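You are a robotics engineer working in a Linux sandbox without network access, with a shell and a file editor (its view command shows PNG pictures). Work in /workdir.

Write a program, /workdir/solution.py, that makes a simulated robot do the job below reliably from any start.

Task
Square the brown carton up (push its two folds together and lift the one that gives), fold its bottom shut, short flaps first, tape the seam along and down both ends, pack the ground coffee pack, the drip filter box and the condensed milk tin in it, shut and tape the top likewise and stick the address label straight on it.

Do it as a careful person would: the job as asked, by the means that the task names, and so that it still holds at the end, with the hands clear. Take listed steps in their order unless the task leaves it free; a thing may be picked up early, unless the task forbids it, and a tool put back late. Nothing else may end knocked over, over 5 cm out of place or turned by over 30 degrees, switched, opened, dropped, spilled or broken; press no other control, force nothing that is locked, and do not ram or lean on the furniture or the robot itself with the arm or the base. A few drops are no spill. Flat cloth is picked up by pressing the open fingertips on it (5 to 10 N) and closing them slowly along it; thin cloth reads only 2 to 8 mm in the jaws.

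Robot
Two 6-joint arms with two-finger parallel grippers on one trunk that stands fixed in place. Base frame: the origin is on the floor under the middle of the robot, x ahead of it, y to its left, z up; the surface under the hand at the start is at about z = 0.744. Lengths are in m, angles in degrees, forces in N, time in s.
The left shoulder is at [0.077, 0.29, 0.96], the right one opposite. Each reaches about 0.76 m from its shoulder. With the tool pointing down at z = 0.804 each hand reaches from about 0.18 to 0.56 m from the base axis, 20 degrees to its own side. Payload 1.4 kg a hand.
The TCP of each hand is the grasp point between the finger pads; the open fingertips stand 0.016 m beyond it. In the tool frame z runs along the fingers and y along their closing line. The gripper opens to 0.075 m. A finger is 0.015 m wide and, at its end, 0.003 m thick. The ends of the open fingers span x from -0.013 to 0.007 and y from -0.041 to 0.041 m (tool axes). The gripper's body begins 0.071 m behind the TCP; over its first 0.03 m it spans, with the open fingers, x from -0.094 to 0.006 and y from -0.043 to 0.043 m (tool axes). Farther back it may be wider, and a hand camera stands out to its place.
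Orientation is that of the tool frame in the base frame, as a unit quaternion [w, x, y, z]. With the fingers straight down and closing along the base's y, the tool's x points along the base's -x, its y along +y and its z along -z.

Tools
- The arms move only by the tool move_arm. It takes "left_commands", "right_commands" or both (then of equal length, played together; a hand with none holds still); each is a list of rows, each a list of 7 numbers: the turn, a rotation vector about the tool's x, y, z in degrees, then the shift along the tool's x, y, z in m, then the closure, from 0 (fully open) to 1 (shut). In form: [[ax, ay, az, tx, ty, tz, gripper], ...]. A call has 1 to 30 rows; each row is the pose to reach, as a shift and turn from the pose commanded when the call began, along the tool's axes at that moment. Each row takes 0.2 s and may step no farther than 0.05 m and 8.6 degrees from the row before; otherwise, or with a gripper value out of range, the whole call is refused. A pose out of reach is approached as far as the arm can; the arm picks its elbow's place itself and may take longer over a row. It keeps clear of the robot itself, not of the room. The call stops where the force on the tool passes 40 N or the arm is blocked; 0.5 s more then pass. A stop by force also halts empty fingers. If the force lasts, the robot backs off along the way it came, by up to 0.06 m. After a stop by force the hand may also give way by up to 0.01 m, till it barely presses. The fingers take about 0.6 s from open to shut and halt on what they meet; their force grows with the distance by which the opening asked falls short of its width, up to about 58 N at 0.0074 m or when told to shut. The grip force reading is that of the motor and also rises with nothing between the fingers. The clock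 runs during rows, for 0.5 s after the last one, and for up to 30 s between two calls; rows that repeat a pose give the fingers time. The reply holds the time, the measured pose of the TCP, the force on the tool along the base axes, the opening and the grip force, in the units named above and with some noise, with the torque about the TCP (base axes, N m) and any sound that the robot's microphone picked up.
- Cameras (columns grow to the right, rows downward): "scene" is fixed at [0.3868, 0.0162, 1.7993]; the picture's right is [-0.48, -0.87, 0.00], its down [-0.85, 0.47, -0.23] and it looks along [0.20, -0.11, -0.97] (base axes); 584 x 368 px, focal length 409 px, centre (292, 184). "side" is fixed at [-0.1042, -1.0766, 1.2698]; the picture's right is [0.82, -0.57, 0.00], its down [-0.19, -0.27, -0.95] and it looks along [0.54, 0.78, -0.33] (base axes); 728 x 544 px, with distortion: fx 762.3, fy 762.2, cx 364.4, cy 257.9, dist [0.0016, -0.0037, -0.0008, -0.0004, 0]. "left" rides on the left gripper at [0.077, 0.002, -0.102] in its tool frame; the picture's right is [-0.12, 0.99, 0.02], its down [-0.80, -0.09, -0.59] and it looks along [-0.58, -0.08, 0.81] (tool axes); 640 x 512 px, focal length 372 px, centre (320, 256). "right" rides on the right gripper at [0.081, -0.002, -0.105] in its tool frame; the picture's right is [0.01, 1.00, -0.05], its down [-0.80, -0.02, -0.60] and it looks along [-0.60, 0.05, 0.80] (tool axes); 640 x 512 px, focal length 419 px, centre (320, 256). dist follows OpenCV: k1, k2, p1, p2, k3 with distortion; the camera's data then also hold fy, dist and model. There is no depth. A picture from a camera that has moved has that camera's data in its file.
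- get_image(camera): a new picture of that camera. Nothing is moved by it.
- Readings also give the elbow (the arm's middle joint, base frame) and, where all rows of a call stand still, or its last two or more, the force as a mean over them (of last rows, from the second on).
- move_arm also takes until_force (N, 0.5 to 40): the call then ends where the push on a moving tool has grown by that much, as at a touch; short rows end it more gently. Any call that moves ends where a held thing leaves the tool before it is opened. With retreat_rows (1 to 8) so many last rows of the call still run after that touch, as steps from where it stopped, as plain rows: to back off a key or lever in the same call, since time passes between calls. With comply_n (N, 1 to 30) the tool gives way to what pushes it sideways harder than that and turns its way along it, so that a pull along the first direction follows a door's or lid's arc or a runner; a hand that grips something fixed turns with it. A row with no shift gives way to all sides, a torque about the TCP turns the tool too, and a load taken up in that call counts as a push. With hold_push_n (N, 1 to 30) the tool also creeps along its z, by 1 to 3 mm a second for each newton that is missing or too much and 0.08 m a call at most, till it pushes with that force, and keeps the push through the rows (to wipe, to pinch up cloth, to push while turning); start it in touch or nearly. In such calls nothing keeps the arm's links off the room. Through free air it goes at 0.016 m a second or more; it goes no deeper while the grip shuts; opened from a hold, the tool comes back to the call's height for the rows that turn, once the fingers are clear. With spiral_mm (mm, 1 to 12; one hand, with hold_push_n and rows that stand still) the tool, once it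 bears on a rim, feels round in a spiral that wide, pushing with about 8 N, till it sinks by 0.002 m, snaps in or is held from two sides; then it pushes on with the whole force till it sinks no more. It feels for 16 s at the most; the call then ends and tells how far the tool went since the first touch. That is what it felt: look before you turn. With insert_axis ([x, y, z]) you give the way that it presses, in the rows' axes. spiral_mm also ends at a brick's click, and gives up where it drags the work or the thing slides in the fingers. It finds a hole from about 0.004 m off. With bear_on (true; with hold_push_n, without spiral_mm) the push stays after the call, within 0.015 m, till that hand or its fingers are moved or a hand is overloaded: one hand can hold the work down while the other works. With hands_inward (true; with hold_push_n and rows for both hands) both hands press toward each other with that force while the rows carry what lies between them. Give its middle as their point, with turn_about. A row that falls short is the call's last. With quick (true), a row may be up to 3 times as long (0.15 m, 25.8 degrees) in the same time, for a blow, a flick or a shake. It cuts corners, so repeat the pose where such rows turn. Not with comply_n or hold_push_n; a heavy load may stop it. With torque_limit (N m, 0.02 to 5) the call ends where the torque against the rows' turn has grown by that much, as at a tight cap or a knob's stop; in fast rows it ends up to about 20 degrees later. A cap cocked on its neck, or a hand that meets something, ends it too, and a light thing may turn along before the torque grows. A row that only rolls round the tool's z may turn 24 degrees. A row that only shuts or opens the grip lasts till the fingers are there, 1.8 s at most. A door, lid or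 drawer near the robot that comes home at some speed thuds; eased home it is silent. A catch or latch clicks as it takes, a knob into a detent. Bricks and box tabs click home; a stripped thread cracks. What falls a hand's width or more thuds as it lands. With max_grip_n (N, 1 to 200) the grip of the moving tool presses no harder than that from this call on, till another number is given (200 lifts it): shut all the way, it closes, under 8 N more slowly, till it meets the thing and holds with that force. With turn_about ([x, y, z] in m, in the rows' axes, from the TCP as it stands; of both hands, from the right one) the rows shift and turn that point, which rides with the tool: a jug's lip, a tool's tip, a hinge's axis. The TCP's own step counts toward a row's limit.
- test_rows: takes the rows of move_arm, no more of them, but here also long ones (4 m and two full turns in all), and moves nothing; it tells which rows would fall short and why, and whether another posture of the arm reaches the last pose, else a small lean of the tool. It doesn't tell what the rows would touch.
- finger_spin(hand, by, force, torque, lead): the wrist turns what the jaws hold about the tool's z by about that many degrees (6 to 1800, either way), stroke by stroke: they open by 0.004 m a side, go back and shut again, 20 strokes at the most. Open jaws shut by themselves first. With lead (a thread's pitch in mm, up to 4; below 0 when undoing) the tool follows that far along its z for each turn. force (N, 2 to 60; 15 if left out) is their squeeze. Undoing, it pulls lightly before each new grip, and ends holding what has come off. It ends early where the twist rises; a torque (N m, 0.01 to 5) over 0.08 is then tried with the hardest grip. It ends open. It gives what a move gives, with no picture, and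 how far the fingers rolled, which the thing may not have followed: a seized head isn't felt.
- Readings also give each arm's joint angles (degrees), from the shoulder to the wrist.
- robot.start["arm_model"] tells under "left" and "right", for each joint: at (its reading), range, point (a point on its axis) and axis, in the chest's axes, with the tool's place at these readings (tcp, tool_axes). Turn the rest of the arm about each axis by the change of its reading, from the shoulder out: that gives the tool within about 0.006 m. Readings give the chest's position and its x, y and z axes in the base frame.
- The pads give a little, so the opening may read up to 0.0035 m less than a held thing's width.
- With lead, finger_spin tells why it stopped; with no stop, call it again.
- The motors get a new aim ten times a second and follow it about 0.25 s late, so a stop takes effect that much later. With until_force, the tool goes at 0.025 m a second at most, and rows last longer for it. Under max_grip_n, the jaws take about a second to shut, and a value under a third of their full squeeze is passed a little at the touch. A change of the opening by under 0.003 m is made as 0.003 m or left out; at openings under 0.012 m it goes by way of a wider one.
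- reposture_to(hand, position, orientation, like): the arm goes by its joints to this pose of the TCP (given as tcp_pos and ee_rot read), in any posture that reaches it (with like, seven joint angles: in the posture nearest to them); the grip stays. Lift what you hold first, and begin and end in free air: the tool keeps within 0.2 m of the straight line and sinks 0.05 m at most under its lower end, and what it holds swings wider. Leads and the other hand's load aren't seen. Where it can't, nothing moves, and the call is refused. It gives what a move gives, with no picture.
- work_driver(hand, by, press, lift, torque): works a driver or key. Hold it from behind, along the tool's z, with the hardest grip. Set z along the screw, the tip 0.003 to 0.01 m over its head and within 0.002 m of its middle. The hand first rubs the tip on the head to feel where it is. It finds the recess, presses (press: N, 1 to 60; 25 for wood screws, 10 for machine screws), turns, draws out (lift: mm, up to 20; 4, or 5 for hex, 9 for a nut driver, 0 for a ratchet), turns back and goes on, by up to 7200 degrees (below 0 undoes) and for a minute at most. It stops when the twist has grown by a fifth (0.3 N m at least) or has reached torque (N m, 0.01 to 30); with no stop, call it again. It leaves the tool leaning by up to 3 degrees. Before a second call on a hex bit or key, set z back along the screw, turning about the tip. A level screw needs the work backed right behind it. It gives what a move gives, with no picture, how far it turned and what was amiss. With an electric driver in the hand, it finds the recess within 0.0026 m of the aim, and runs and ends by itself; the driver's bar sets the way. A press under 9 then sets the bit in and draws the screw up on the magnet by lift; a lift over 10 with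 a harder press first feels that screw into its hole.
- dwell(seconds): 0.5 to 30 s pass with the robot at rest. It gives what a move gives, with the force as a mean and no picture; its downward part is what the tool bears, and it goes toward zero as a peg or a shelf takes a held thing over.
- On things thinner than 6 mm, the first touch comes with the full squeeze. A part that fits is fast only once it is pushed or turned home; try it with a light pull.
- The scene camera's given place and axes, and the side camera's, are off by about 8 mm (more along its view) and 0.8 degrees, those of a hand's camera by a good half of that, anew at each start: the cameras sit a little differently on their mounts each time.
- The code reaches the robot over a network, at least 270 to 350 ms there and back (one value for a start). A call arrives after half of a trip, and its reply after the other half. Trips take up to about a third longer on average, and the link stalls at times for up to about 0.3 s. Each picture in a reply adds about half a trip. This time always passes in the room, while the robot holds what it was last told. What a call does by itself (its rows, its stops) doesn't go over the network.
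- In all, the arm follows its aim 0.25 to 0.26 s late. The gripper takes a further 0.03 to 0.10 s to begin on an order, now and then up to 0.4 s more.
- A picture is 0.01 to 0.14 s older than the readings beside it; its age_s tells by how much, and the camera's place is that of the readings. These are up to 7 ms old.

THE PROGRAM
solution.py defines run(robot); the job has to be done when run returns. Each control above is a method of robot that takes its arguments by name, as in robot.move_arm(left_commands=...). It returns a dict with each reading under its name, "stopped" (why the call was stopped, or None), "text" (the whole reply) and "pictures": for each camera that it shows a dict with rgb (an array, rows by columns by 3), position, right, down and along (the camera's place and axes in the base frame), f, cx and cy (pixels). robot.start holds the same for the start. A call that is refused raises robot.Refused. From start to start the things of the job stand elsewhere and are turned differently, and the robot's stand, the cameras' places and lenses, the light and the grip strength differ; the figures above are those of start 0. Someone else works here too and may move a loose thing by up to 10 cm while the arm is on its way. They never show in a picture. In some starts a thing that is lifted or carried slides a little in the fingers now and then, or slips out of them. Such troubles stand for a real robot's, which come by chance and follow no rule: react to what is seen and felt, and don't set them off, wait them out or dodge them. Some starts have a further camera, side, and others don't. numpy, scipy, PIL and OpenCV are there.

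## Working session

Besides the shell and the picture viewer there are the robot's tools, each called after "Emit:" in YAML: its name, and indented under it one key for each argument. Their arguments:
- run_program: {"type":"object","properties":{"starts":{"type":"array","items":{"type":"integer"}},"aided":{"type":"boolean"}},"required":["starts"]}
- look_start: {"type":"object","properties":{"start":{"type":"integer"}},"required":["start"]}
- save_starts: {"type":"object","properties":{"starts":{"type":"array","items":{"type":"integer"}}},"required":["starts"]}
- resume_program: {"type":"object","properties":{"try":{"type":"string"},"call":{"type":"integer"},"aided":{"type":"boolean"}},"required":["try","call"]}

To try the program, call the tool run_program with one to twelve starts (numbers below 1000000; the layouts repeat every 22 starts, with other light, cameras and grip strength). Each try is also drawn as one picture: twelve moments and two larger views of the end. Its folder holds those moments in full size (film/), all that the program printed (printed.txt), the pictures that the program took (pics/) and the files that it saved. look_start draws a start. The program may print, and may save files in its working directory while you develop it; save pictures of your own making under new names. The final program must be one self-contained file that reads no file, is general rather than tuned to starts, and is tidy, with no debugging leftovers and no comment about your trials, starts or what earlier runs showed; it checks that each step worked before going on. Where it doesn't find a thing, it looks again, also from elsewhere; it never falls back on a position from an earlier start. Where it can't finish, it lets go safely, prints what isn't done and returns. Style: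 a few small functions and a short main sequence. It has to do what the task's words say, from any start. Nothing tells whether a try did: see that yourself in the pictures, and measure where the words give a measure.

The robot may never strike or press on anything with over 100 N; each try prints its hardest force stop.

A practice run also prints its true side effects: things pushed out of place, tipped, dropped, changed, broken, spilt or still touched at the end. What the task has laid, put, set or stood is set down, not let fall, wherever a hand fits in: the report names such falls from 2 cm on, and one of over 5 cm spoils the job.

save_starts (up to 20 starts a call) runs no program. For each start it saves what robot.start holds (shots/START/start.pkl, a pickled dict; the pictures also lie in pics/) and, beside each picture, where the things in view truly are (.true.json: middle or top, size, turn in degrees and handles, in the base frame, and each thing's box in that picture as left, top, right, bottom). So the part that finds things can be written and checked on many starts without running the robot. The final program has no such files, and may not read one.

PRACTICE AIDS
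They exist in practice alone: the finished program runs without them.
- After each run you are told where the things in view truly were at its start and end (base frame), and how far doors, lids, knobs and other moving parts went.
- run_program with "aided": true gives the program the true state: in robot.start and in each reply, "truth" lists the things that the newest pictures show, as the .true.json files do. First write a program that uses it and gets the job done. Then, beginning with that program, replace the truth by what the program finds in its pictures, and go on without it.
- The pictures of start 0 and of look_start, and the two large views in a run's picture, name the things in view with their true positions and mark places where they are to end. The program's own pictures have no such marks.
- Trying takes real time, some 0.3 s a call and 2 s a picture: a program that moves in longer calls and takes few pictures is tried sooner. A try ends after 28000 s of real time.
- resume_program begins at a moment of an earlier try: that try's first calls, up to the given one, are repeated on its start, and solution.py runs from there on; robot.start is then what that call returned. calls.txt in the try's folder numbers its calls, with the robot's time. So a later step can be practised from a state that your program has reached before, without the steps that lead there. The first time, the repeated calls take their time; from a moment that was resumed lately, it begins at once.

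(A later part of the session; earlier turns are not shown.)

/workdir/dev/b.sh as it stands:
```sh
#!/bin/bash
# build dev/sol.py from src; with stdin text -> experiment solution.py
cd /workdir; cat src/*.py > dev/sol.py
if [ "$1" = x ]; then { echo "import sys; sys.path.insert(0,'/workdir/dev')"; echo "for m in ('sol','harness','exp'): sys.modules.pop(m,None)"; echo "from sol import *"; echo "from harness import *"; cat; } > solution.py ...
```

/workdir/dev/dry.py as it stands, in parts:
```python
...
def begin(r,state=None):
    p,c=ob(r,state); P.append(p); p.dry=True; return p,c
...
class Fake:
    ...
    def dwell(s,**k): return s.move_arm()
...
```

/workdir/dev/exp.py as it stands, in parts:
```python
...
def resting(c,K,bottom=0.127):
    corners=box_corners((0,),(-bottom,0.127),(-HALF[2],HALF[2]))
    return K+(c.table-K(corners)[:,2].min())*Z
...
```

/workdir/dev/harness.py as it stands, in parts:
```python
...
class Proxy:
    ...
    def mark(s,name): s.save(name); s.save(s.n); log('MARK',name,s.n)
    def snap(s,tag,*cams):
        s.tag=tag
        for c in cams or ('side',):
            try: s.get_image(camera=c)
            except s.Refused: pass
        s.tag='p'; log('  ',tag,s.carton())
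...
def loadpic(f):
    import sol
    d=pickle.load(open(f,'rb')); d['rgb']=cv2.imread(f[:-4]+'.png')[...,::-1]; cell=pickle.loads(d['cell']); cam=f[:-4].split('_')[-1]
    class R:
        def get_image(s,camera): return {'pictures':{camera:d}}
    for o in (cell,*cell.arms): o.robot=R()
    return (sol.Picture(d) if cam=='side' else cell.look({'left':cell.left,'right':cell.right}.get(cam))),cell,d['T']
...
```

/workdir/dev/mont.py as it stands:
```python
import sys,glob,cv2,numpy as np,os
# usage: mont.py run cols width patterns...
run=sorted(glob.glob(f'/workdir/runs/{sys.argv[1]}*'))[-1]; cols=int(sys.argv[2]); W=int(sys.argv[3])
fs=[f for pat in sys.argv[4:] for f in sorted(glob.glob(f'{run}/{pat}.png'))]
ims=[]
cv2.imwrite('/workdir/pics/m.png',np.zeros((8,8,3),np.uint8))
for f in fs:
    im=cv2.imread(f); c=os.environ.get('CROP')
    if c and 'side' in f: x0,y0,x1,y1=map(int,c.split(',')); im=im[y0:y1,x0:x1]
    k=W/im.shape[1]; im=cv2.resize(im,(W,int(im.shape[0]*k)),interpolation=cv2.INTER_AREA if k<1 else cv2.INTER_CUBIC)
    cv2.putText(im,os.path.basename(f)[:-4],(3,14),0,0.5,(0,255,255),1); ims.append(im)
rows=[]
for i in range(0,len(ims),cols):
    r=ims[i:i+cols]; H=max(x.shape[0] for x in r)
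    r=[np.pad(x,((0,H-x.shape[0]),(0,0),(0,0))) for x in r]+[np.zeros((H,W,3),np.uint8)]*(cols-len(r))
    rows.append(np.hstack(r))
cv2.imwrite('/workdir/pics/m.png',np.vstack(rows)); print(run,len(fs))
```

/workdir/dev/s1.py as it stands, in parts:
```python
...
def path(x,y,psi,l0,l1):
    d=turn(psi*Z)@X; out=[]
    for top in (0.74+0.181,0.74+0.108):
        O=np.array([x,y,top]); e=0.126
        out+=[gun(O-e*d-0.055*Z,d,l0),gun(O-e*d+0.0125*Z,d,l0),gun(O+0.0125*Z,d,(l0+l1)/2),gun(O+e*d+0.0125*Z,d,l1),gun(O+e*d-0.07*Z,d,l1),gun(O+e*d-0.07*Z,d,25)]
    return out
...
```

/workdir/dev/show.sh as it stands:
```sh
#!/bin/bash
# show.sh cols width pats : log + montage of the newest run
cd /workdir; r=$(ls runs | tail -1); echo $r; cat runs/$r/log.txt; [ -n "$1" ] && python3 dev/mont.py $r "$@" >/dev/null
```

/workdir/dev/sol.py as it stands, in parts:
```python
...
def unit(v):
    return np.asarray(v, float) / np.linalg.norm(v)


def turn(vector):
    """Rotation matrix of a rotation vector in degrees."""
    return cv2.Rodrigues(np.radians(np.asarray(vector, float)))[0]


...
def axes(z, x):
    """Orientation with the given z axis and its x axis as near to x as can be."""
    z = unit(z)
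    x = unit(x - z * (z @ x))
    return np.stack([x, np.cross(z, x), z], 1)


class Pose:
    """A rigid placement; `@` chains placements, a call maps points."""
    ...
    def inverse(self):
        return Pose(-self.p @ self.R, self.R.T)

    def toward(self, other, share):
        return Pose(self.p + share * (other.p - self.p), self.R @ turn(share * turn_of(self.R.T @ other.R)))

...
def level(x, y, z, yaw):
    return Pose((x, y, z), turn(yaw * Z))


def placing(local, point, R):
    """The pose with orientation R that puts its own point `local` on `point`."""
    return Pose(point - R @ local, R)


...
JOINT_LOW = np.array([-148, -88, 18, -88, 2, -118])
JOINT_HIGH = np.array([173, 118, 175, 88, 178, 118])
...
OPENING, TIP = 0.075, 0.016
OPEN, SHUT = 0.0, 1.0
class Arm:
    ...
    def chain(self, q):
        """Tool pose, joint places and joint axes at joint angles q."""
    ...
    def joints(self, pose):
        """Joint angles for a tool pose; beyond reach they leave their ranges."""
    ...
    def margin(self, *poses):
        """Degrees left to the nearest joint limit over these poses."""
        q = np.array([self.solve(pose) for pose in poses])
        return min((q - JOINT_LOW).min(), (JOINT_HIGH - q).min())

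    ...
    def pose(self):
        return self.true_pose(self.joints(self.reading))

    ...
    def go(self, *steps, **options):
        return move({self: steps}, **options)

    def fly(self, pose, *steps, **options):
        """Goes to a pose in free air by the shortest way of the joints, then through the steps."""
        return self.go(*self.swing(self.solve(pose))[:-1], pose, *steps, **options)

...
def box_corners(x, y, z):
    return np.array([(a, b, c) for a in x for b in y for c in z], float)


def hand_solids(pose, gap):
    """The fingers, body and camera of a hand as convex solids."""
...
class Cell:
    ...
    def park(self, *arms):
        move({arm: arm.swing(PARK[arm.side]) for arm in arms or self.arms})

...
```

```bash
cd /workdir
cat > dev/s4.py <<'E'
import sys; sys.path.insert(0,'/workdir/dev')
from sol import *; from harness import *; from exp import *
pic,c,T=loadpic('/workdir/runs/022_start3/091_b_scene.pkl')
def marg(a,p):
    q=a.joints(p); m=np.minimum(q-JOINT_LOW,JOINT_HIGH-q); m[4]-=10; return m.min()
def pinch(al,bend,f,x=0,depth=0.03):
    hinge=Pose([x,-0.0505,0.075],turn(bend*X))   # bend>0: inward
    return hinge@Pose([0,-0.076+depth,0],axes(turn(-al*Z)@Y,-f*Z))
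if __name__=='__main__':
  for a in c.arms:
   for x,y,yaw in ((.425,-.037,-93),(.425,-.12,-93),(.45,-.1,-110),(.45,-.1,-70),(.48,0,-70)):
    K=level(x,y,c.table+0.0768,yaw)
    for bend in (0,-15,-30):
        print(a.side,x,y,yaw,bend,[f'{al}:{marg(a,K@pinch(al,bend,1)):.0f}' for al in range(-60,61,15) if marg(a,K@pinch(al,bend,1))>0])
  a=c.left
  for x,y in ((.42,-.04),(.42,-.12)):
   for al in (-15,0,15,30,45):
    for bend in (0,15):
      r=[(yaw,marg(a,level(x,y,c.table+0.135,yaw)@Pose(R=turn(-90*X))@pinch(al,bend,1))) for yaw in range(-180,180,15)]
      print(x,y,al,bend,[f'{w}:{m:.0f}' for w,m in r if m>0])
E
python3 dev/s4.py | tr -d "'"
```

```text
left 0.425 -0.037 -93 0 [0:6]
left 0.425 -0.037 -93 -15 [-15:4, 0:16, 15:33, 30:26, 45:23, 60:17]
left 0.425 -0.037 -93 -30 [-30:3, -15:18, 0:28, 15:43, 30:36, 45:31, 60:30]
left 0.425 -0.12 -93 0 [0:5, 15:12, 30:7, 45:5, 60:4]
left 0.425 -0.12 -93 -15 [-15:3, 0:12, 15:28, 30:39, 45:30, 60:23]
left 0.425 -0.12 -93 -30 [-15:17, 0:25, 15:39, 30:54, 45:47, 60:41]
left 0.45 -0.1 -110 0 [-15:12, 0:6, 15:2, 30:1, 45:2, 60:6]
left 0.45 -0.1 -110 -15 [-30:4, -15:19, 0:37, 15:38, 30:33, 45:30, 60:29]
left 0.45 -0.1 -110 -30 [-30:15, -15:28, 0:44, 15:51, 30:47, 45:47, 60:32]
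left 0.45 -0.1 -70 0 [30:17, 45:14, 60:10]
left 0.45 -0.1 -70 -15 [0:3, 15:8, 30:22, 45:39, 60:27]
left 0.45 -0.1 -70 -30 [0:7, 15:23, 30:33, 45:48, 60:43]
left 0.48 0 -70 0 [15:8, 30:7, 45:2, 60:0]
left 0.48 0 -70 -15 [0:4, 15:15, 30:32, 45:29, 60:20]
left 0.48 0 -70 -30 [0:20, 15:28, 30:42, 45:41, 60:35]
right 0.425 -0.037 -93 0 []
right 0.425 -0.037 -93 -15 [-60:13, -45:12, -30:15, -15:23, 0:13, 15:3]
right 0.425 -0.037 -93 -30 [-60:20, -45:21, -30:26, -15:35, 0:27, 15:18, 30:7]
right 0.425 -0.12 -93 0 []
right 0.425 -0.12 -93 -15 [-60:6, -45:2, -30:2, -15:8, 0:17, 15:6, 30:2]
right 0.425 -0.12 -93 -30 [-60:15, -45:13, -30:15, -15:21, 0:31, 15:20, 30:14]
right 0.45 -0.1 -110 0 []
right 0.45 -0.1 -110 -15 [-60:11, -45:12, -30:19, -15:19, 0:6, 15:4]
right 0.45 -0.1 -110 -30 [-60:17, -45:20, -30:28, -15:32, 0:21, 15:17]
right 0.45 -0.1 -70 0 []
right 0.45 -0.1 -70 -15 [-60:1, -45:18, -30:11, -15:7, 0:8, 15:13, 30:17, 45:1]
right 0.45 -0.1 -70 -30 [-60:5, -45:22, -30:25, -15:23, 0:24, 15:28, 30:24, 45:10, 60:4]
right 0.48 0 -70 0 [-60:2, 30:6]
right 0.48 0 -70 -15 [-60:17, -45:30, -30:25, -15:25, 0:28, 15:30, 30:12]
right 0.48 0 -70 -30 [-60:17, -45:36, -30:38, -15:39, 0:43, 15:36, 30:20, 45:9]
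0.42 -0.04 -15 0 [105:8, 120:21, 135:14]
0.42 -0.04 -15 15 [105:4, 120:16, 135:18, 150:17, 165:9]
0.42 -0.04 0 0 []
0.42 -0.04 0 15 []
0.42 -0.04 15 0 [-45:11, -30:20, -15:12]
0.42 -0.04 15 15 [-60:16, -45:18, -30:16, -15:8]
0.42 -0.04 30 0 [-75:2, -60:32, -45:42, -30:29, -15:12]
0.42 -0.04 30 15 [-90:24, -75:39, -60:45, -45:45, -30:30, -15:12]
0.42 -0.04 45 0 [-75:44, -60:53, -45:42, -30:29, -15:14]
0.42 -0.04 45 15 [-105:5, -90:44, -75:54, -60:60, -45:48, -30:34, -15:18]
0.42 -0.12 -15 0 [105:11]
0.42 -0.12 -15 15 []
0.42 -0.12 0 0 []
0.42 -0.12 0 15 []
0.42 -0.12 15 0 [-30:7, -15:4]
0.42 -0.12 15 15 []
0.42 -0.12 30 0 [-60:14, -45:36, -30:21, -15:4]
0.42 -0.12 30 15 [-75:12, -60:35, -45:38, -30:22, -15:4]
0.42 -0.12 45 0 [-75:26, -60:48, -45:35, -30:22, -15:6]
0.42 -0.12 45 15 [-90:21, -75:47, -60:54, -45:42, -30:28, -15:10]
```

```bash
cd /workdir && cat > dev/s4.py <<'E'
import sys; sys.path.insert(0,'/workdir/dev')
from sol import *; from harness import *; from exp import *
pic,c,T=loadpic('/workdir/runs/022_start3/091_b_scene.pkl')
def marg(a,p):
    q=a.joints(p); m=np.minimum(q-JOINT_LOW,JOINT_HIGH-q); m[4]-=10; return m.min()
def pinch(al,bend,f,x=0,depth=0.025):
    hinge=Pose([x,-0.0505,0.075],turn(bend*X))   # bend>0: inward ; f=+1 camera toward +x
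    return hinge@Pose([0,-0.076+depth,0],axes(turn(-al*Z)@Y,f*X))
if __name__=='__main__':
  for a in c.arms:
   for f in (1,-1):
    print('==',a.side,f)
    for x,y,yaw in ((.425,-.037,-93),(.425,-.12,-93),(.45,-.1,-70)):
      K=level(x,y,c.table+0.0768,yaw)
      for bend in (-10,-25):
        print(x,y,yaw,bend,[f'{al}:{marg(a,K@pinch(al,bend,f)):.0f}' for al in range(-45,46,15) if marg(a,K@pinch(al,bend,f))>0])
    for x,y in ((.42,-.07),):
     for al in (-45,-30,-15,0,15,30,45):
      r=[(yaw,marg(a,level(x,y,c.table+0.135,yaw)@Pose(R=turn(-90*X))@pinch(al,0,f))) for yaw in range(-180,180,15)]
      print('  end',al,[f'{w}:{m:.0f}' for w,m in r if m>0])
E
python3 dev/s4.py | tr -d "'"
```

```text
== left 1
0.425 -0.037 -93 -10 [0:6, 15:10, 30:0]
0.425 -0.037 -93 -25 [15:2, 30:9, 45:12]
0.425 -0.12 -93 -10 [0:1, 15:14, 30:13, 45:8]
0.425 -0.12 -93 -25 [30:5, 45:9]
0.45 -0.1 -70 -10 [30:9, 45:15]
0.45 -0.1 -70 -25 []
  end -45 [60:14, 75:36, 90:48, 105:59, 120:62, 135:60, 150:52, 165:35]
  end -30 [60:8, 75:21, 90:29, 105:33, 120:33, 135:29, 150:8]
  end -15 [60:0, 75:4, 90:3]
  end 0 []
  end 15 [15:3, 30:6]
  end 30 [15:6, 30:12]
  end 45 [15:7, 30:15]
== left -1
0.425 -0.037 -93 -10 [0:9, 15:24, 30:12, 45:1]
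0.425 -0.037 -93 -25 [-15:12, 0:20, 15:33, 30:33, 45:24]
0.425 -0.12 -93 -10 [0:6, 15:21, 30:25, 45:14]
0.425 -0.12 -93 -25 [-15:12, 0:18, 15:30, 30:45, 45:40]
0.45 -0.1 -70 -10 [15:2, 30:15, 45:30]
0.45 -0.1 -70 -25 [15:16, 30:25, 45:38]
  end -45 [60:18, 75:4]
  end -30 [60:13, 75:4]
  end -15 [60:7, 75:1]
  end 0 []
  end 15 [0:4, 15:3]
  end 30 [-60:13, -45:30, -30:34, -15:33, 0:28, 15:19, 30:7]
  end 45 [-75:37, -60:54, -45:60, -30:62, -15:59, 0:47, 15:34, 30:11]
== right 1
0.425 -0.037 -93 -10 [-30:5, -15:21, 0:6]
0.425 -0.037 -93 -25 [-45:14, -30:22, -15:30, 0:18, 15:12, 30:3]
0.425 -0.12 -93 -10 [-15:6, 0:11]
0.425 -0.12 -93 -25 [-45:1, -30:7, -15:17, 0:22, 15:13, 30:11]
0.45 -0.1 -70 -10 [15:8, 30:10]
0.45 -0.1 -70 -25 [-45:11, -30:7, -15:8, 0:13, 15:22, 30:17, 45:6]
  end -45 [-180:58, -165:63, -150:65, -135:59, -120:49, -105:39, -90:21, 135:15, 150:36, 165:45]
  end -30 [-180:41, -165:43, -150:42, -135:37, -120:30, -105:20, -90:4, 120:3, 135:15, 150:26, 165:35]
  end -15 [-180:21, -165:20, -150:17, -135:12, -120:4, 105:2, 120:7, 135:12, 150:17, 165:19]
  end 0 [105:10, 120:9, 135:8, 150:6, 165:3]
  end 15 [90:0, 105:17, 120:10, 135:2]
  end 30 [-30:11, -15:2, 90:4, 105:21, 120:8]
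  end 45 [-30:19, -15:1, 90:6, 105:25, 120:4]
== right -1
0.425 -0.037 -93 -10 [-15:3, 0:2]
0.425 -0.037 -93 -25 [-45:11, -30:9, -15:1]
0.425 -0.12 -93 -10 [0:1]
0.425 -0.12 -93 -25 [-45:3, -30:0, -15:3]
0.45 -0.1 -70 -10 [-45:12, 30:5]
0.45 -0.1 -70 -25 [-45:16, -30:17, -15:10, 0:7, 15:9, 30:8]
  end -45 [-90:13, -75:3, 135:17, 150:15]
  end -30 [-90:12, 120:4, 135:17, 150:12]
  end -15 [-90:3, 120:7, 135:14, 150:7]
  end 0 [75:2, 90:5, 105:7, 120:9, 135:10, 150:1]
  end 15 [0:0, 15:10, 30:15, 45:19, 60:20, 75:20, 90:18, 105:14, 120:9, 135:4]
  end 30 [-15:15, 0:27, 15:35, 30:41, 45:43, 60:42, 75:37, 90:30, 105:19, 120:7]
  end 45 [-30:13, -15:34, 0:46, 15:56, 30:64, 45:64, 60:62, 75:49, 90:39, 105:22, 120:1]
```

```bash
cd /workdir && cat >> dev/exp.py <<'E'
def pinch(al,bend,f,x=0,depth=0.025):
    hinge=Pose([x,-0.0505,0.075],turn(bend*X))   # bend>0: inward ; f=+1 camera toward +x
    return hinge@Pose([0,-0.076+depth,0],axes(turn(-al*Z)@Y,f*X))
E
dev/b.sh x <<'E'
from exp import *
def run(robot):
    p,c=begin(robot,('023',97)); L,R=c.arms
    c.park()
    K0=resting(c,level(0.425,-0.037,0,-93)); K1=resting(c,level(0.42,-0.07,0,-55)@Pose(R=turn(-90*X)))
    P=K0@pinch(38,-18,-1,-0.01); P=Pose((K0@pinch(38,0,-1,-0.01)).p,P.R)
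    L.fly(P@Pose(-0.07*Z)+0.06*Z,P@Pose(-0.07*Z)); L.go(P,speed=0.08); p.snap('a')
    L.go(SHUT,SHUT,max_grip_n=30); p.snap('b')
    path=[(resting(c,K0.toward(K1,s))+min(s,0.2)*0.1*Z)@pinch(38,-18*(1-s),-1,-0.01) for s in np.linspace(0,1,11)]
    log([round(L.margin(x)) for x in path])
    L.go(*path[1:6],speed=0.1,spin=25); p.snap('c')
    L.go(*path[6:],speed=0.1,spin=25); p.snap('d')
    L.go(K1@pinch(38,0,-1,-0.01),speed=0.04); p.snap('e')
    L.go(OPEN,OPEN,L.aim@Pose(-0.07*Z)); c.park(L); p.snap('f','side'); p.mark('end')
E
python3 dev/dry.py; grep '^\[' /tmp/dry/log.txt
```

```text
dry ok 112
[19, 29, 39, 49, 59, 68, 72, 65, 60, 55, 51]
```

Emit:
resume_program:
  try: "023_start3"
  call: 97
  aided: true

```text
start 3: the program ran to its end; ended at 217 s after 15 calls; force stops 0; side effects: parcel phin broken; picture: runs/031_start3/film.png
truly, at the start (base frame, m): brown carton middle [0.365, -0.091, 0.751], turned -83.0 degrees; ground coffee pack middle [0.311, 0.262, 0.77], turned -73.0 degrees; brown carton inside top [0.32, -0.096, 0.827], turned -83.0 degrees; drip filter box middle [0.309, 0.133, 0.784], turned -24.0 degrees; condensed milk tin middle [0.382, 0.287, 0.777], turned -39.0 degrees; address label middle [0.615, 0.224, 0.824], turned -56.0 degrees; brown carton left bottom flap middle [0.276, -0.066, 0.757], turned to 0.0 degrees (shut 90.0, open 0.0); brown carton front bottom flap middle [0.276, -0.102, 0.751], turned to 0.0 degrees (shut 90.0, open 0.0); brown carton left wall middle [0.36, -0.056, 0.757], turned to 2.0 degrees (shut 90.0, open 0.0); brown carton left top flap middle [0.445, -0.046, 0.757], turned to 0.0 degrees (shut 90.0, open 0.0); brown carton back bottom flap middle [0.295, -0.251,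 0.76], turned to 0.0 degrees (shut 90.0, open 0.0); brown carton front top flap middle [0.453, -0.08, 0.751], turned to 0.0 degrees (shut 90.0, open 0.0); brown carton back wall middle [0.383, -0.24, 0.76], turned to 178.0 degrees (shut 90.0, open 0.0); brown carton right bottom flap middle [0.303, -0.285, 0.753], turned to -0.0 degrees (shut 90.0, open 0.0); brown carton right wall middle [0.387, -0.275, 0.753], turned to 2.0 degrees (shut 90.0, open 0.0); brown carton back top flap middle [0.471, -0.229, 0.76], turned to 0.0 degrees (shut 90.0, open 0.0)
truly, at the end (base frame, m): brown carton middle [0.339, -0.091, 0.875], turned -55.0 degrees; ground coffee pack middle [0.311, 0.262, 0.77], turned -73.0 degrees; brown carton inside top [0.402, -0.047, 0.92], turned -55.0 degrees; drip filter box middle [0.487, 0.308, 0.784], turned 1.0 degrees; condensed milk tin middle [0.382, 0.287, 0.777], turned -39.0 degrees; address label middle [0.615, 0.224, 0.824], turned -56.0 degrees; brown carton left bottom flap middle [0.345, 0.031, 0.96], turned to 0.0 degrees (shut 90.0, open 0.0); brown carton front bottom flap middle [0.339, -0.091, 0.964], turned to 0.2 degrees (shut 90.0, open 0.0); brown carton left wall middle [0.345, 0.031, 0.875], turned to 77.7 degrees (shut 90.0, open 0.0); brown carton right bottom flap middle [0.474, -0.152, 0.96], turned to -0.0 degrees (shut 90.0, open 0.0); brown carton right wall middle [0.474, -0.152, 0.875], turned to 77.7 degrees (shut 90.0, open 0.0); brown carton left top flap middle [0.345, 0.031, 0.79], turned to 0.0 degrees (shut 90.0, open 0.0); brown carton back bottom flap middle [0.48, -0.03, 0.964], turned to 0.9 degrees (shut 90.0, open 0.0); brown carton front top flap middle [0.34, -0.091, 0.787], turned to 1.3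 degrees (shut 90.0, open 0.0)
truly, parts that move: brown carton left bottom flap turns from 90 (shut) to 0 (open) degrees: 0 at the start, 0 to 0 on the way, 0 at the end; brown carton front bottom flap turns from 90 (shut) to 0 (open) degrees: 0 at the start, 0 to 0.2 on the way, 0.2 at the end; brown carton left wall turns from 90 (shut) to 0 (open) degrees: 2 at the start, 2 to 83.7 on the way, 77.7 at the end; brown carton left top flap turns from 90 (shut) to 0 (open) degrees: 0 at the start, 0 to 0 on the way, 0 at the end; brown carton back bottom flap turns from 90 (shut) to 0 (open) degrees: 0 at the start, -13.6 to 0.9 on the way, 0.9 at the end; brown carton front top flap turns from 90 (shut) to 0 (open) degrees: 0 at the start, 0 to 1.3 on the way, 1.3 at the end; brown carton back wall turns from 90 (shut) to 0 (open) degrees: 178 at the start, 96.3 to 178 on the way, 102.3 at the end; brown carton right bottom flap turns from 90 (shut) to 0 (open) degrees: -0 at the start, -0 to -0 on the way, -0 at the end
```

```bash
cd /workdir && CROP=130,40,620,450 dev/show.sh 3 430 '*side'
```

```text
031_start3
#98 l 243,293,1088 d=3,-2,0/1 F=0,-1,0 g=74 | r 216,-354,1109 d=3,1,-1/1 F=0,0,0 g=75
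#99 l 272,28,904 d=0,3,-11/3 F=-1,-2,1 g=74
#100 l 323,-21,899 d=-1,1,2/1 F=0,2,2 g=74
   a [425,-28,751 yaw -93 tilt 0] lw=83
#102 l 326,-25,912 d=1,-1,15/3 F=-1,-1,5 g=3
   b [425,-28,751 yaw -93 tilt 0] bbf=-14 lw=82
[19, 29, 39, 49, 59, 68, 72, 65, 60, 55, 51]
#104 l 405,-31,1038 d=1,-1,3/1 F=-2,2,-3 g=3
   c [346,-61,863 yaw -73 tilt 53] bbf=-1 lw=81
#106 l 480,-17,994 d=4,2,1/2 F=-4,4,-4 g=3
   d [347,-96,887 yaw -55 tilt 87] bbf=-2 lw=81
#108 l 476,-18,975 d=0,1,1/1 F=3,-1,5 g=3
   e [339,-92,876 yaw -55 tilt 90] lw=78
#110 l 457,12,1029 d=6,-4,1/1 F=0,-1,-3 g=75
#111 l 245,293,1090 d=4,-1,2/1 F=0,0,2 g=75
   f [339,-91,875 yaw -55 tilt 90] ftf=1 lw=78
MARK end 112
```

View /workdir/pics/m.png

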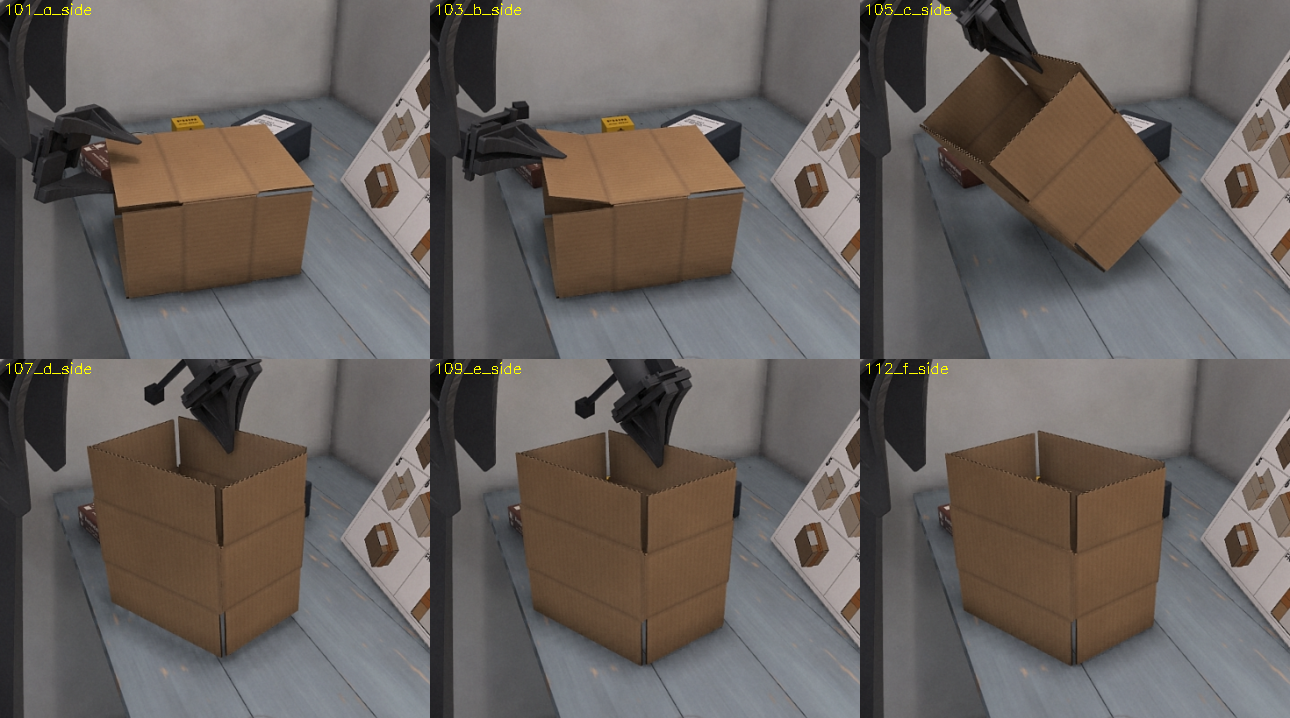

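```bash
cd /workdir
dev/b.sh x <<'E'
from exp import *
def run(robot):
    p,c=begin(robot,('031',109)); L,R=c.arms
    W=level(0.474,-0.152,c.table+0.1735,-55-12)
    ex=W.R[:,0]; Rm=axes(-Z-0.35*ex,-W.R[:,1]); tip=[-.003,0,TIP]
    def at(a,r=0.06): return placing(tip,W(turn(-a*Y)@[0.004,0,r]),Rm)
    R.fly(at(-30)+0.05*Z,SHUT,at(-30))
    for top in (45,90,110,130):
        R.go(*[at(a) for a in range(0,top+1,5)],speed=0.05); p.snap('a')
        R.go(*[at(a) for a in range(top,-1,-10)],speed=0.05); p.snap('b')
    p.mark('end')
E
python3 dev/dry.py
```

```text
LIMIT call 110 right rows [ 1 15] of 16 joint [2 3]
LIMIT call 111 right rows [ 0 12] of 13 joint [2 3]
LIMIT call 113 right rows [0 8] of 9 joint [2 3]
LIMIT call 115 right rows [ 0 18] of 19 joint [2 3]
LIMIT call 117 right rows [ 0 18] of 19 joint [2 3]
LIMIT call 119 right rows [ 0 21] of 23 joint [2 3]
LIMIT call 121 right rows [ 1 22] of 23 joint [2 3]
LIMIT call 123 right rows [ 0 21] of 27 joint [2 3]
LIMIT call 125 right rows [ 5 26] of 27 joint [2 3]
dry ok 126
```

```bash
cd /workdir && sed -i 's/Rm=axes(-Z-0.35\*ex,-W.R\[:,1\])/Rm=axes(-Z-0.45*ex+0.45*W.R[:,1],-W.R[:,1])/' solution.py && python3 dev/dry.py
```

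```text
dry ok 126
```

Emit:
resume_program:
  try: "031_start3"
  call: 109
  aided: true

```text
start 3: the program ran to its end; ended at 259 s after 17 calls; force stops 0; side effects: parcel phin broken; parcel back bottom is still touched; picture: runs/032_start3/film.png
truly, at the start (base frame, m): brown carton middle [0.365, -0.091, 0.751], turned -83.0 degrees; ground coffee pack middle [0.311, 0.262, 0.77], turned -73.0 degrees; brown carton inside top [0.32, -0.096, 0.827], turned -83.0 degrees; drip filter box middle [0.309, 0.133, 0.784], turned -24.0 degrees; condensed milk tin middle [0.382, 0.287, 0.777], turned -39.0 degrees; address label middle [0.615, 0.224, 0.824], turned -56.0 degrees; brown carton left bottom flap middle [0.276, -0.066, 0.757], turned to 0.0 degrees (shut 90.0, open 0.0); brown carton front bottom flap middle [0.276, -0.102, 0.751], turned to 0.0 degrees (shut 90.0, open 0.0); brown carton left wall middle [0.36, -0.056, 0.757], turned to 2.0 degrees (shut 90.0, open 0.0); brown carton left top flap middle [0.445, -0.046, 0.757], turned to 0.0 degrees (shut 90.0, open 0.0); brown carton back bottom flap middle [0.295, -0.251, 0.76], turned to 0.0 degrees (shut 90.0, open 0.0); brown carton front top flap middle [0.453, -0.08, 0.751], turned to 0.0 degrees (shut 90.0, open 0.0); brown carton back wall middle [0.383, -0.24, 0.76], turned to 178.0 degrees (shut 90.0, open 0.0); brown carton right bottom flap middle [0.303, -0.285, 0.753], turned to -0.0 degrees (shut 90.0, open 0.0); brown carton right wall middle [0.387, -0.275, 0.753], turned to 2.0 degrees (shut 90.0, open 0.0); brown carton back top flap middle [0.471, -0.229, 0.76], turned to 0.0 degrees (shut 90.0, open 0.0)
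truly, at the end (base frame, m): brown carton middle [0.343, 0.028, 0.875], turned -53.0 degrees; ground coffee pack middle [0.311, 0.262, 0.77], turned -73.0 degrees; brown carton inside top [0.405, 0.074, 0.92], turned -53.0 degrees; drip filter box middle [0.487, 0.308, 0.784], turned 1.0 degrees; condensed milk tin middle [0.382, 0.287, 0.777], turned -39.0 degrees; address label middle [0.615, 0.224, 0.824], turned -56.0 degrees; brown carton back bottom flap middle [0.484, -0.027, 0.964], turned to 1.0 degrees (shut 90.0, open 0.0); brown carton right bottom flap middle [0.479, -0.089, 0.96], turned to 0.7 degrees (shut 90.0, open 0.0); brown carton back wall middle [0.485, -0.027, 0.875], turned to 149.2 degrees (shut 90.0, open 0.0); brown carton right wall middle [0.479, -0.089, 0.875], turned to 30.8 degrees (shut 90.0, open 0.0); brown carton front bottom flap middle [0.343, 0.028, 0.964], turned to 0.2 degrees (shut 90.0, open 0.0); brown carton left bottom flap middle [0.349, 0.091, 0.96], turned to 0.0 degrees (shut 90.0, open 0.0); brown carton left wall middle [0.349, 0.091, 0.875], turned to 30.8 degrees (shut 90.0, open 0.0); brown carton back top flap middle [0.484, -0.027, 0.787], turned to 1.5 degrees (shut 90.0, open 0.0); brown carton right top flap middle [0.478, -0.09, 0.79], turned to -1.4 degrees (shut 90.0, open 0.0); brown carton front top flap middle [0.343, 0.028, 0.787], turned to 0.2 degrees (shut 90.0, open 0.0)
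truly, parts that move: brown carton left bottom flap turns from 90 (shut) to 0 (open) degrees: 0 at the start, 0 to 0 on the way, 0 at the end; brown carton front bottom flap turns from 90 (shut) to 0 (open) degrees: 0 at the start, 0 to 0.2 on the way, 0.2 at the end; brown carton left wall turns from 90 (shut) to 0 (open) degrees: 2 at the start, 2 to 83.3 on the way, 30.8 at the end; brown carton left top flap turns from 90 (shut) to 0 (open) degrees: 0 at the start, 0 to 0 on the way, 0 at the end; brown carton back bottom flap turns from 90 (shut) to 0 (open) degrees: 0 at the start, -13.6 to 1 on the way, 1 at the end; brown carton front top flap turns from 90 (shut) to 0 (open) degrees: 0 at the start, -0.5 to 0.9 on the way, 0.2 at the end; brown carton back wall turns from 90 (shut) to 0 (open) degrees: 178 at the start, 96.7 to 178 on the way, 149.2 at the end; brown carton right bottom flap turns from 90 (shut) to 0 (open) degrees: -0 at the start, -0 to 2.4 on the way, 0.7 at the end
```

```bash
cd /workdir && CROP=130,40,620,450 dev/show.sh 4 330 '*side'
```

```text
032_start3
#110 r 476,-192,979 d=-5,-1,-2/2 F=6,1,2 g=0
#111 r 452,-127,975 d=-1,-3,-1/1 F=6,0,3 g=0
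   a [329,-16,876 yaw -55 tilt 90] lw=48 rbf=2
#113 r 469,-160,992 d=1,0,1/1 F=-6,0,-2 g=0
   b [333,-71,876 yaw -55 tilt 90] lw=69 rbf=2
#115 r 443,-107,936 d=-1,-2,1/1 F=2,-2,4 g=0
   a [338,19,875 yaw -54 tilt 90] lw=34 rbf=2
#117 r 471,-165,992 d=2,-1,1/1 F=-5,0,-1 g=0
   b [334,-66,875 yaw -54 tilt 90] lw=68 rbf=2
#119 r 446,-105,921 d=1,2,7/1 F=-3,-3,8 g=0
   a [343,29,875 yaw -54 tilt 90] btf=2 lw=31 rbf=1
#121 r 472,-165,993 d=3,0,2/1 F=-6,0,-3 g=0
   b [340,22,875 yaw -54 tilt 90] btf=1 lw=34 rbf=1
#123 r 452,-108,907 d=3,8,11/3 F=-4,-1,10 g=0
   a [349,40,875 yaw -53 tilt 90] btf=3 lw=26 rtf=-1
#125 r 470,-165,992 d=1,-1,1/1 F=-5,0,-2 g=0
   b [343,28,875 yaw -53 tilt 90] btf=2 lw=31 rtf=-1
MARK end 126
```

View /workdir/pics/m.png

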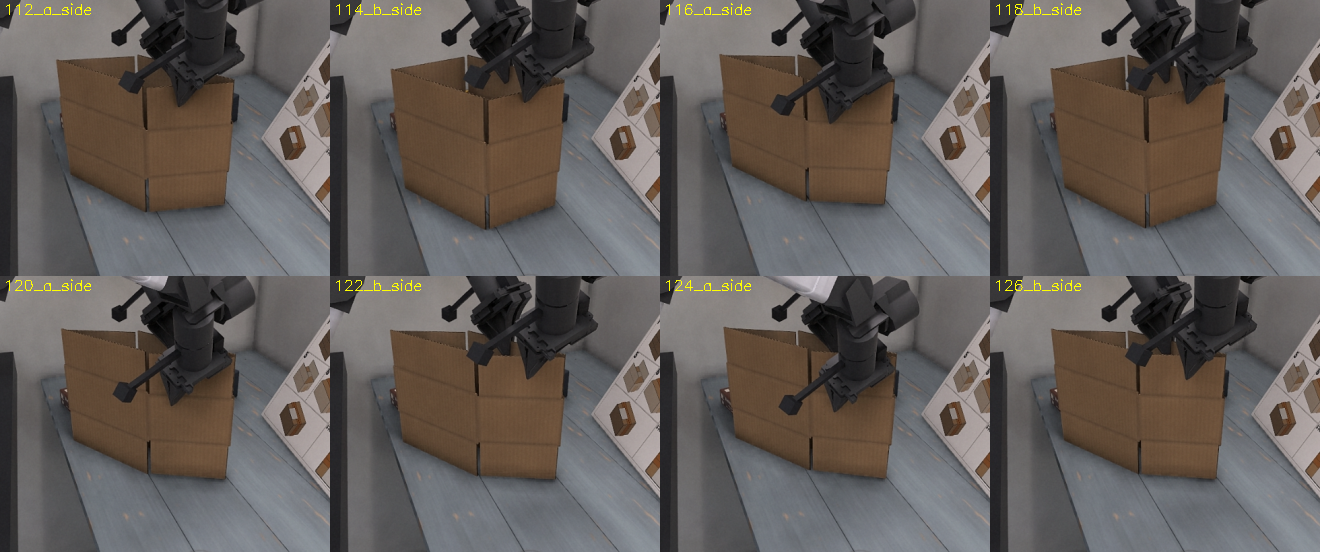

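```bash
cd /workdir && dev/b.sh x <<'E'
from exp import *
def run(robot):
    p,c=begin(robot,('031',112)); L,R=c.arms
    F=level(0.339,-0.091,c.table+0.177,-55); ex,ey=F.R[:,0],F.R[:,1]
    P=Pose(F([-0.05,0,0.052]),axes(-Z+0.6*ex,-ex))
    L.fly(P+0.08*Z,P+0.05*Z); L.go(P,SHUT,SHUT,speed=0.08,max_grip_n=40); p.mark('held')
    W=level(*F([0.11,0.04,-0.0035]),-55)
    Rm=axes(-Z-0.45*ex+0.1*ey,-ey); tip=[-.003,0,TIP]
    def at(a,r=0.06): return placing(tip,W(turn(-a*Y)@[0.004,0,r]),Rm)
    R.fly(at(-30)+0.05*Z,SHUT,at(-30)); now=-30
    for top in (0,15,45,0,90,20,110,30,135,30):
        R.go(*[at(a) for a in np.linspace(now,top,8)],speed=0.05); p.snap('a'); now=top
    p.mark('end')
E
python3 dev/dry.py
```

```text
LIMIT call 115 right rows [ 2 16] of 17 joint [2 3]
LIMIT call 116 right rows [0 7] of 8 joint [2 3]
LIMIT call 118 right rows [0 7] of 8 joint [3]
LIMIT call 120 right rows [0 7] of 8 joint [3]
LIMIT call 122 right rows [0 7] of 8 joint [3]
LIMIT call 124 right rows [0 8] of 15 joint [3]
LIMIT call 126 right rows [ 7 14] of 15 joint [3]
LIMIT call 128 right rows [0 5] of 15 joint [3]
LIMIT call 130 right rows [10 14] of 15 joint [3]
LIMIT call 132 right rows [0 3] of 15 joint [3]
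LIMIT call 134 right rows [11 14] of 15 joint [3]
dry ok 135
```

```bash
cd /workdir && sed -i 's/0.1\*ey,-ey/0.45*ey,-ey/' solution.py && python3 dev/dry.py
```

```text
dry ok 135
```

Emit:
resume_program:
  try: "031_start3"
  call: 112
  aided: true

```text
start 3: the program ran to its end; ended at 265 s after 23 calls; force stops 4, the hardest at 52 N; side effects: parcel phin broken; parcel right bottom is still touched; parcel front bottom is still touched; picture: runs/033_start3/film.png
truly, at the start (base frame, m): brown carton middle [0.365, -0.091, 0.751], turned -83.0 degrees; ground coffee pack middle [0.311, 0.262, 0.77], turned -73.0 degrees; brown carton inside top [0.32, -0.096, 0.827], turned -83.0 degrees; drip filter box middle [0.309, 0.133, 0.784], turned -24.0 degrees; condensed milk tin middle [0.382, 0.287, 0.777], turned -39.0 degrees; address label middle [0.615, 0.224, 0.824], turned -56.0 degrees; brown carton left bottom flap middle [0.276, -0.066, 0.757], turned to 0.0 degrees (shut 90.0, open 0.0); brown carton front bottom flap middle [0.276, -0.102, 0.751], turned to 0.0 degrees (shut 90.0, open 0.0); brown carton left wall middle [0.36, -0.056, 0.757], turned to 2.0 degrees (shut 90.0, open 0.0); brown carton left top flap middle [0.445, -0.046, 0.757], turned to 0.0 degrees (shut 90.0, open 0.0); brown carton back bottom flap middle [0.295, -0.251, 0.76], turned to 0.0 degrees (shut 90.0, open 0.0); brown carton front top flap middle [0.453, -0.08, 0.751], turned to 0.0 degrees (shut 90.0, open 0.0); brown carton back wall middle [0.383, -0.24, 0.76], turned to 178.0 degrees (shut 90.0, open 0.0); brown carton right bottom flap middle [0.303, -0.285, 0.753], turned to -0.0 degrees (shut 90.0, open 0.0); brown carton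 right wall middle [0.387, -0.275, 0.753], turned to 2.0 degrees (shut 90.0, open 0.0); brown carton back top flap middle [0.471, -0.229, 0.76], turned to 0.0 degrees (shut 90.0, open 0.0)
truly, at the end (base frame, m): brown carton middle [0.347, -0.084, 0.874], turned -53.0 degrees; ground coffee pack middle [0.311, 0.262, 0.77], turned -73.0 degrees; brown carton inside top [0.407, -0.038, 0.919], turned -53.0 degrees; drip filter box middle [0.487, 0.308, 0.784], turned 1.0 degrees; condensed milk tin middle [0.382, 0.287, 0.777], turned -39.0 degrees; address label middle [0.615, 0.224, 0.824], turned -56.0 degrees; brown carton right bottom flap middle [0.456, -0.1, 0.93], turned to 76.5 degrees (shut 90.0, open 0.0); brown carton front bottom flap middle [0.345, -0.086, 0.963], turned to -2.4 degrees (shut 90.0, open 0.0); brown carton left bottom flap middle [0.342, 0.048, 0.96], turned to 0.0 degrees (shut 90.0, open 0.0); brown carton right wall middle [0.477, -0.13, 0.875], turned to 87.3 degrees (shut 90.0, open 0.0); brown carton back bottom flap middle [0.473, 0.003, 0.964], turned to -0.4 degrees (shut 90.0, open 0.0); brown carton left wall middle [0.342, 0.049, 0.875], turned to 87.3 degrees (shut 90.0, open 0.0); brown carton back wall middle [0.473, 0.003, 0.876], turned to 92.7 degrees (shut 90.0, open 0.0); brown carton right top flap middle [0.478, -0.129, 0.79], turned to -0.0 degrees (shut 90.0, open 0.0); brown carton front top flap middle [0.34, -0.089, 0.786], turned to -12.9 degrees (shut 90.0, open 0.0); brown carton back top flap middle [0.474, 0.004, 0.787], turned to -0.0 degrees (shut 90.0, open 0.0)
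truly, parts that move: brown carton left bottom flap turns from 90 (shut) to 0 (open) degrees: 0 at the start, 0 to 0 on the way, 0 at the end; brown carton front bottom flap turns from 90 (shut) to 0 (open) degrees: 0 at the start, -2.4 to 0.2 on the way, -2.4 at the end; brown carton left wall turns from 90 (shut) to 0 (open) degrees: 2 at the start, 2 to 87.4 on the way, 87.3 at the end; brown carton left top flap turns from 90 (shut) to 0 (open) degrees: 0 at the start, 0 to 0 on the way, 0 at the end; brown carton back bottom flap turns from 90 (shut) to 0 (open) degrees: 0 at the start, -0.4 to 0.9 on the way, -0.4 at the end; brown carton front top flap turns from 90 (shut) to 0 (open) degrees: 0 at the start, -12.9 to 1.3 on the way, -12.9 at the end; brown carton back wall turns from 90 (shut) to 0 (open) degrees: 178 at the start, 92.6 to 178 on the way, 92.7 at the end; brown carton right bottom flap turns from 90 (shut) to 0 (open) degrees: -0 at the start, -0 to 82.4 on the way, 76.5 at the end
```

```bash
cd /workdir && CROP=130,40,620,450 dev/show.sh 5 290 '*side'
```

```text
033_start3
#113 l 307,-45,1022 d=-3,5,-4/2 F=2,-4,1 g=75
#114 l 309,-49,972 d=-1,1,-2/1 F=0,0,0 g=3
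MARK held 114
#115 r 443,-197,978 d=-7,-2,-3/2 F=5,1,2 g=0
#116 r 435,-175,988 d=2,-4,-3/1 F=6,-2,2 g=0
   a [335,-94,875 yaw -54 tilt 90] ftf=1 lw=80 rbf=6
#118 r 430,-165,987 d=6,-7,-3/2 F=6,-4,3 g=0
   a [335,-94,875 yaw -54 tilt 90] lw=86 rbf=14
#120 r 415,-141,974 d=7,-6,-2/2 F=7,-3,3 g=0
   a [335,-94,875 yaw -54 tilt 90] lw=87 rbf=44
#122 r 435,-171,991 d=2,0,0/1 F=-6,0,-2 g=0
   a [335,-93,875 yaw -54 tilt 90] lw=87 rbf=21
#124 r 403,-122,942 d=7,-3,7/2 F=4,-5,18 g=0
   a [336,-93,875 yaw -54 tilt 90] lw=87 rbf=82
#126 r 423,-156,988 d=2,-2,-1/1 F=-6,0,-2 g=0
   a [336,-93,875 yaw -54 tilt 90] lw=87 rbf=43
#128 r 411,-113,946 d=13,8,32/6 F=-2,-3,12 g=0 stopped in row 15 (right hand): the force on the tool passed its limit at 44 N (the readin
   a [341,-89,875 yaw -53 tilt 90] btf=2 ftf=-6 lw=87 rbf=78
#130 r 414,-111,947 d=-2,35,-38/7 F=-4,-3,13 g=0 stopped in row 5 (right hand): the force on the tool passed its limit at 46 N (the reading
   a [343,-87,875 yaw -53 tilt 90] btf=2 fbf=-2 ftf=-9 lw=87 rbf=77
#132 r 414,-116,944 d=10,15,52/6 F=-2,-4,10 g=0 stopped in row 18 (right hand): the force on the tool passed its limit at 52 N (the readin
   a [342,-88,875 yaw -54 tilt 90] fbf=-2 ftf=-7 lw=87 rbf=79
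#134 r 420,-112,946 d=4,35,-39/9 F=-1,-2,12 g=0 stopped in row 5 (right hand): the force on the tool passed its limit at 45 N (the reading
   a [347,-84,874 yaw -53 tilt 89] fbf=-2 ftf=-13 lw=87 rbf=76
MARK end 135
```

View /workdir/pics/m.png

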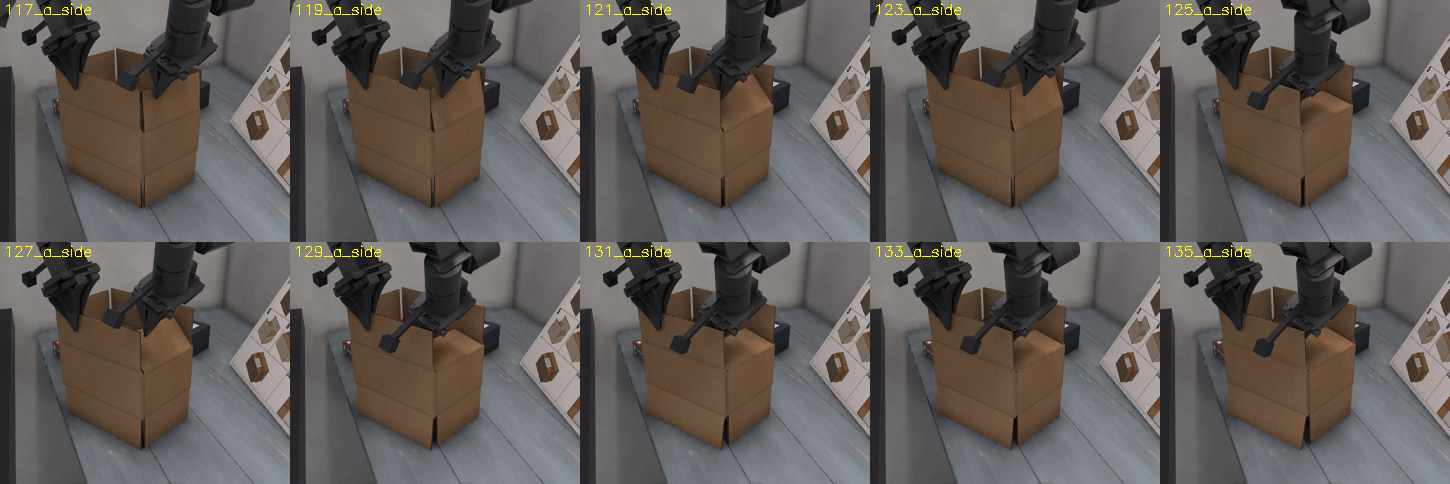

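```bash
cd /workdir
cat >> dev/exp.py <<'E'

from scipy.spatial import ConvexHull
from functools import lru_cache
@lru_cache(None)
def hand_faces(gap): return [ConvexHull(s).equations for s in hand_solids(Pose(),gap)]
def clearance(arm,pose,gap,points,fingers=True):
    local=pose.inverse()(points)
    d=[(local@f[:,:3].T+f[:,3]).max(1).min() for f in hand_faces(gap)[0 if fingers else 2:]]
    _,places,dirs=arm.chain(arm.joints(pose)); places[5]-=0.075*arm.sign*dirs[4]
    for a,b in zip(places[2:],places[3:]):
        t=np.clip((points-a)@(b-a)/((b-a)@(b-a)),0,1)
        d.append(np.linalg.norm(points-a-t[:,None]*(b-a),axis=1).min()-0.038)
    return min(d)
def panel(pose,w,h,step=0.012):
    u,v=np.meshgrid(np.linspace(-w/2,w/2,int(w/step)+2),np.linspace(0,h,int(abs(h)/step)+2))
    return pose(np.c_[u.ravel(),0*u.ravel(),v.ravel()])
# hinge frames in the box frame B (origin middle of opening at long hinge height): y inward, z up
HINGE={'front':level(0,-0.075,0,0),'right':level(0.11,0,-0.0035,90),'back':level(0,0.075,0,180),'left':level(-0.11,0,-0.0035,-90)}
def flap(B,name,a): return B@HINGE[name]@Pose(R=turn(-a*X))
def box_points(B,**angles):
    P=[panel(B@h,0.22 if k in('front','back') else 0.15,-0.17) for k,h in HINGE.items()]
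    return np.concatenate(P+[panel(flap(B,k,a),0.216 if k in('front','back') else 0.144,0.076) for k,a in angles.items()])
def hand_points(arm,pose,gap):
    out=[]
    _,places,dirs=arm.chain(arm.joints(pose)); places[5]-=0.075*arm.sign*dirs[4]
    ball=0.038*np.array([unit(v) for v in box_corners(*[(-1,0,1)]*3) if v.any()])
    for a,b in zip(places[2:],places[3:]): out+=[x+ball for x in np.linspace(a,b,5)]
    for s in hand_solids(pose,gap): out+=[s[:,None]*t+s[None]*(1-t) for t in (0.25,0.5)]
    return np.concatenate([o.reshape(-1,3) for o in out])
E
dev/b.sh x <<'E'
from exp import *
def run(robot):
    p,c=begin(robot,('033','held')); L,R=c.arms
    B=level(0.335,-0.094,c.table+0.179,-54)@Pose([0,0.076,0]); ex,ey=B.R[:,0],B.R[:,1]; tip=[-.003,0,TIP]
    pts=np.r_[box_points(B,front=0,back=0,left=0),hand_points(L,L.pose,0)]
    Rm=axes(-Z-0.3*ex+0.25*ey,-ex)
    def at(a,r=0.055): return placing(tip,flap(B,'right',a)([0,-0.004,r]),Rm)
    log([(a,round(R.margin(at(a))),round(1000*clearance(R,at(a),0,pts))) for a in (-30,0,45,90,120,135,150)])
    R.fly(at(-30)+0.05*Z,SHUT,at(-30)); now=-30
    for top in (15,90,30,110,30,130,30,150,30):
        if not R.go(*[at(a) for a in np.linspace(now,top,8)],speed=0.05): break
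        p.snap('a'); now=top
    p.dwell(seconds=10); p.snap('b')
    p.mark('end')
E
python3 dev/dry.py; head -1 /tmp/dry/log.txt
```

```text
LIMIT call 115 right rows [ 3 14] of 16 joint [3]
dry ok 135
[(-30, 5, 44), (0, 7, 39), (45, 15, 10), (90, 26, -3), (120, 31, 0), (135, 33, -8), (150, 34, -8)]
```

```bash
cd /workdir && sed -i 's/(\[0,-0.004,r\])/([0.016,-0.004,r])/; s/R.fly(at(-30)+0.05\*Z/R.fly(at(-30)+0.03*ex/' solution.py && python3 dev/dry.py; head -1 /tmp/dry/log.txt
```

```text
LIMIT call 115 right rows [ 7 14] of 16 joint [3]
dry ok 135
[(-30, 2, 43), (0, 5, 41), (45, 14, 12), (90, 24, -4), (120, 30, 0), (135, 31, -8), (150, 32, -10)]
```

```bash
cd /workdir && sed -i 's/Rm=axes(-Z-0.3\*ex+0.25\*ey,-ex)/Rm=axes(-Z-0.45*ex+0.25*ey,ex)/' solution.py && python3 dev/dry.py; head -1 /tmp/dry/log.txt
```

```text
LIMIT call 115 right rows [18 26] of 27 joint [3 5]
LIMIT call 116 right rows [0 1] of 8 joint [5]
dry ok 135
[(-30, 0, 46), (0, 3, 46), (45, 9, 29), (90, 12, 20), (120, 11, 13), (135, 10, 10), (150, 9, -2)]
```

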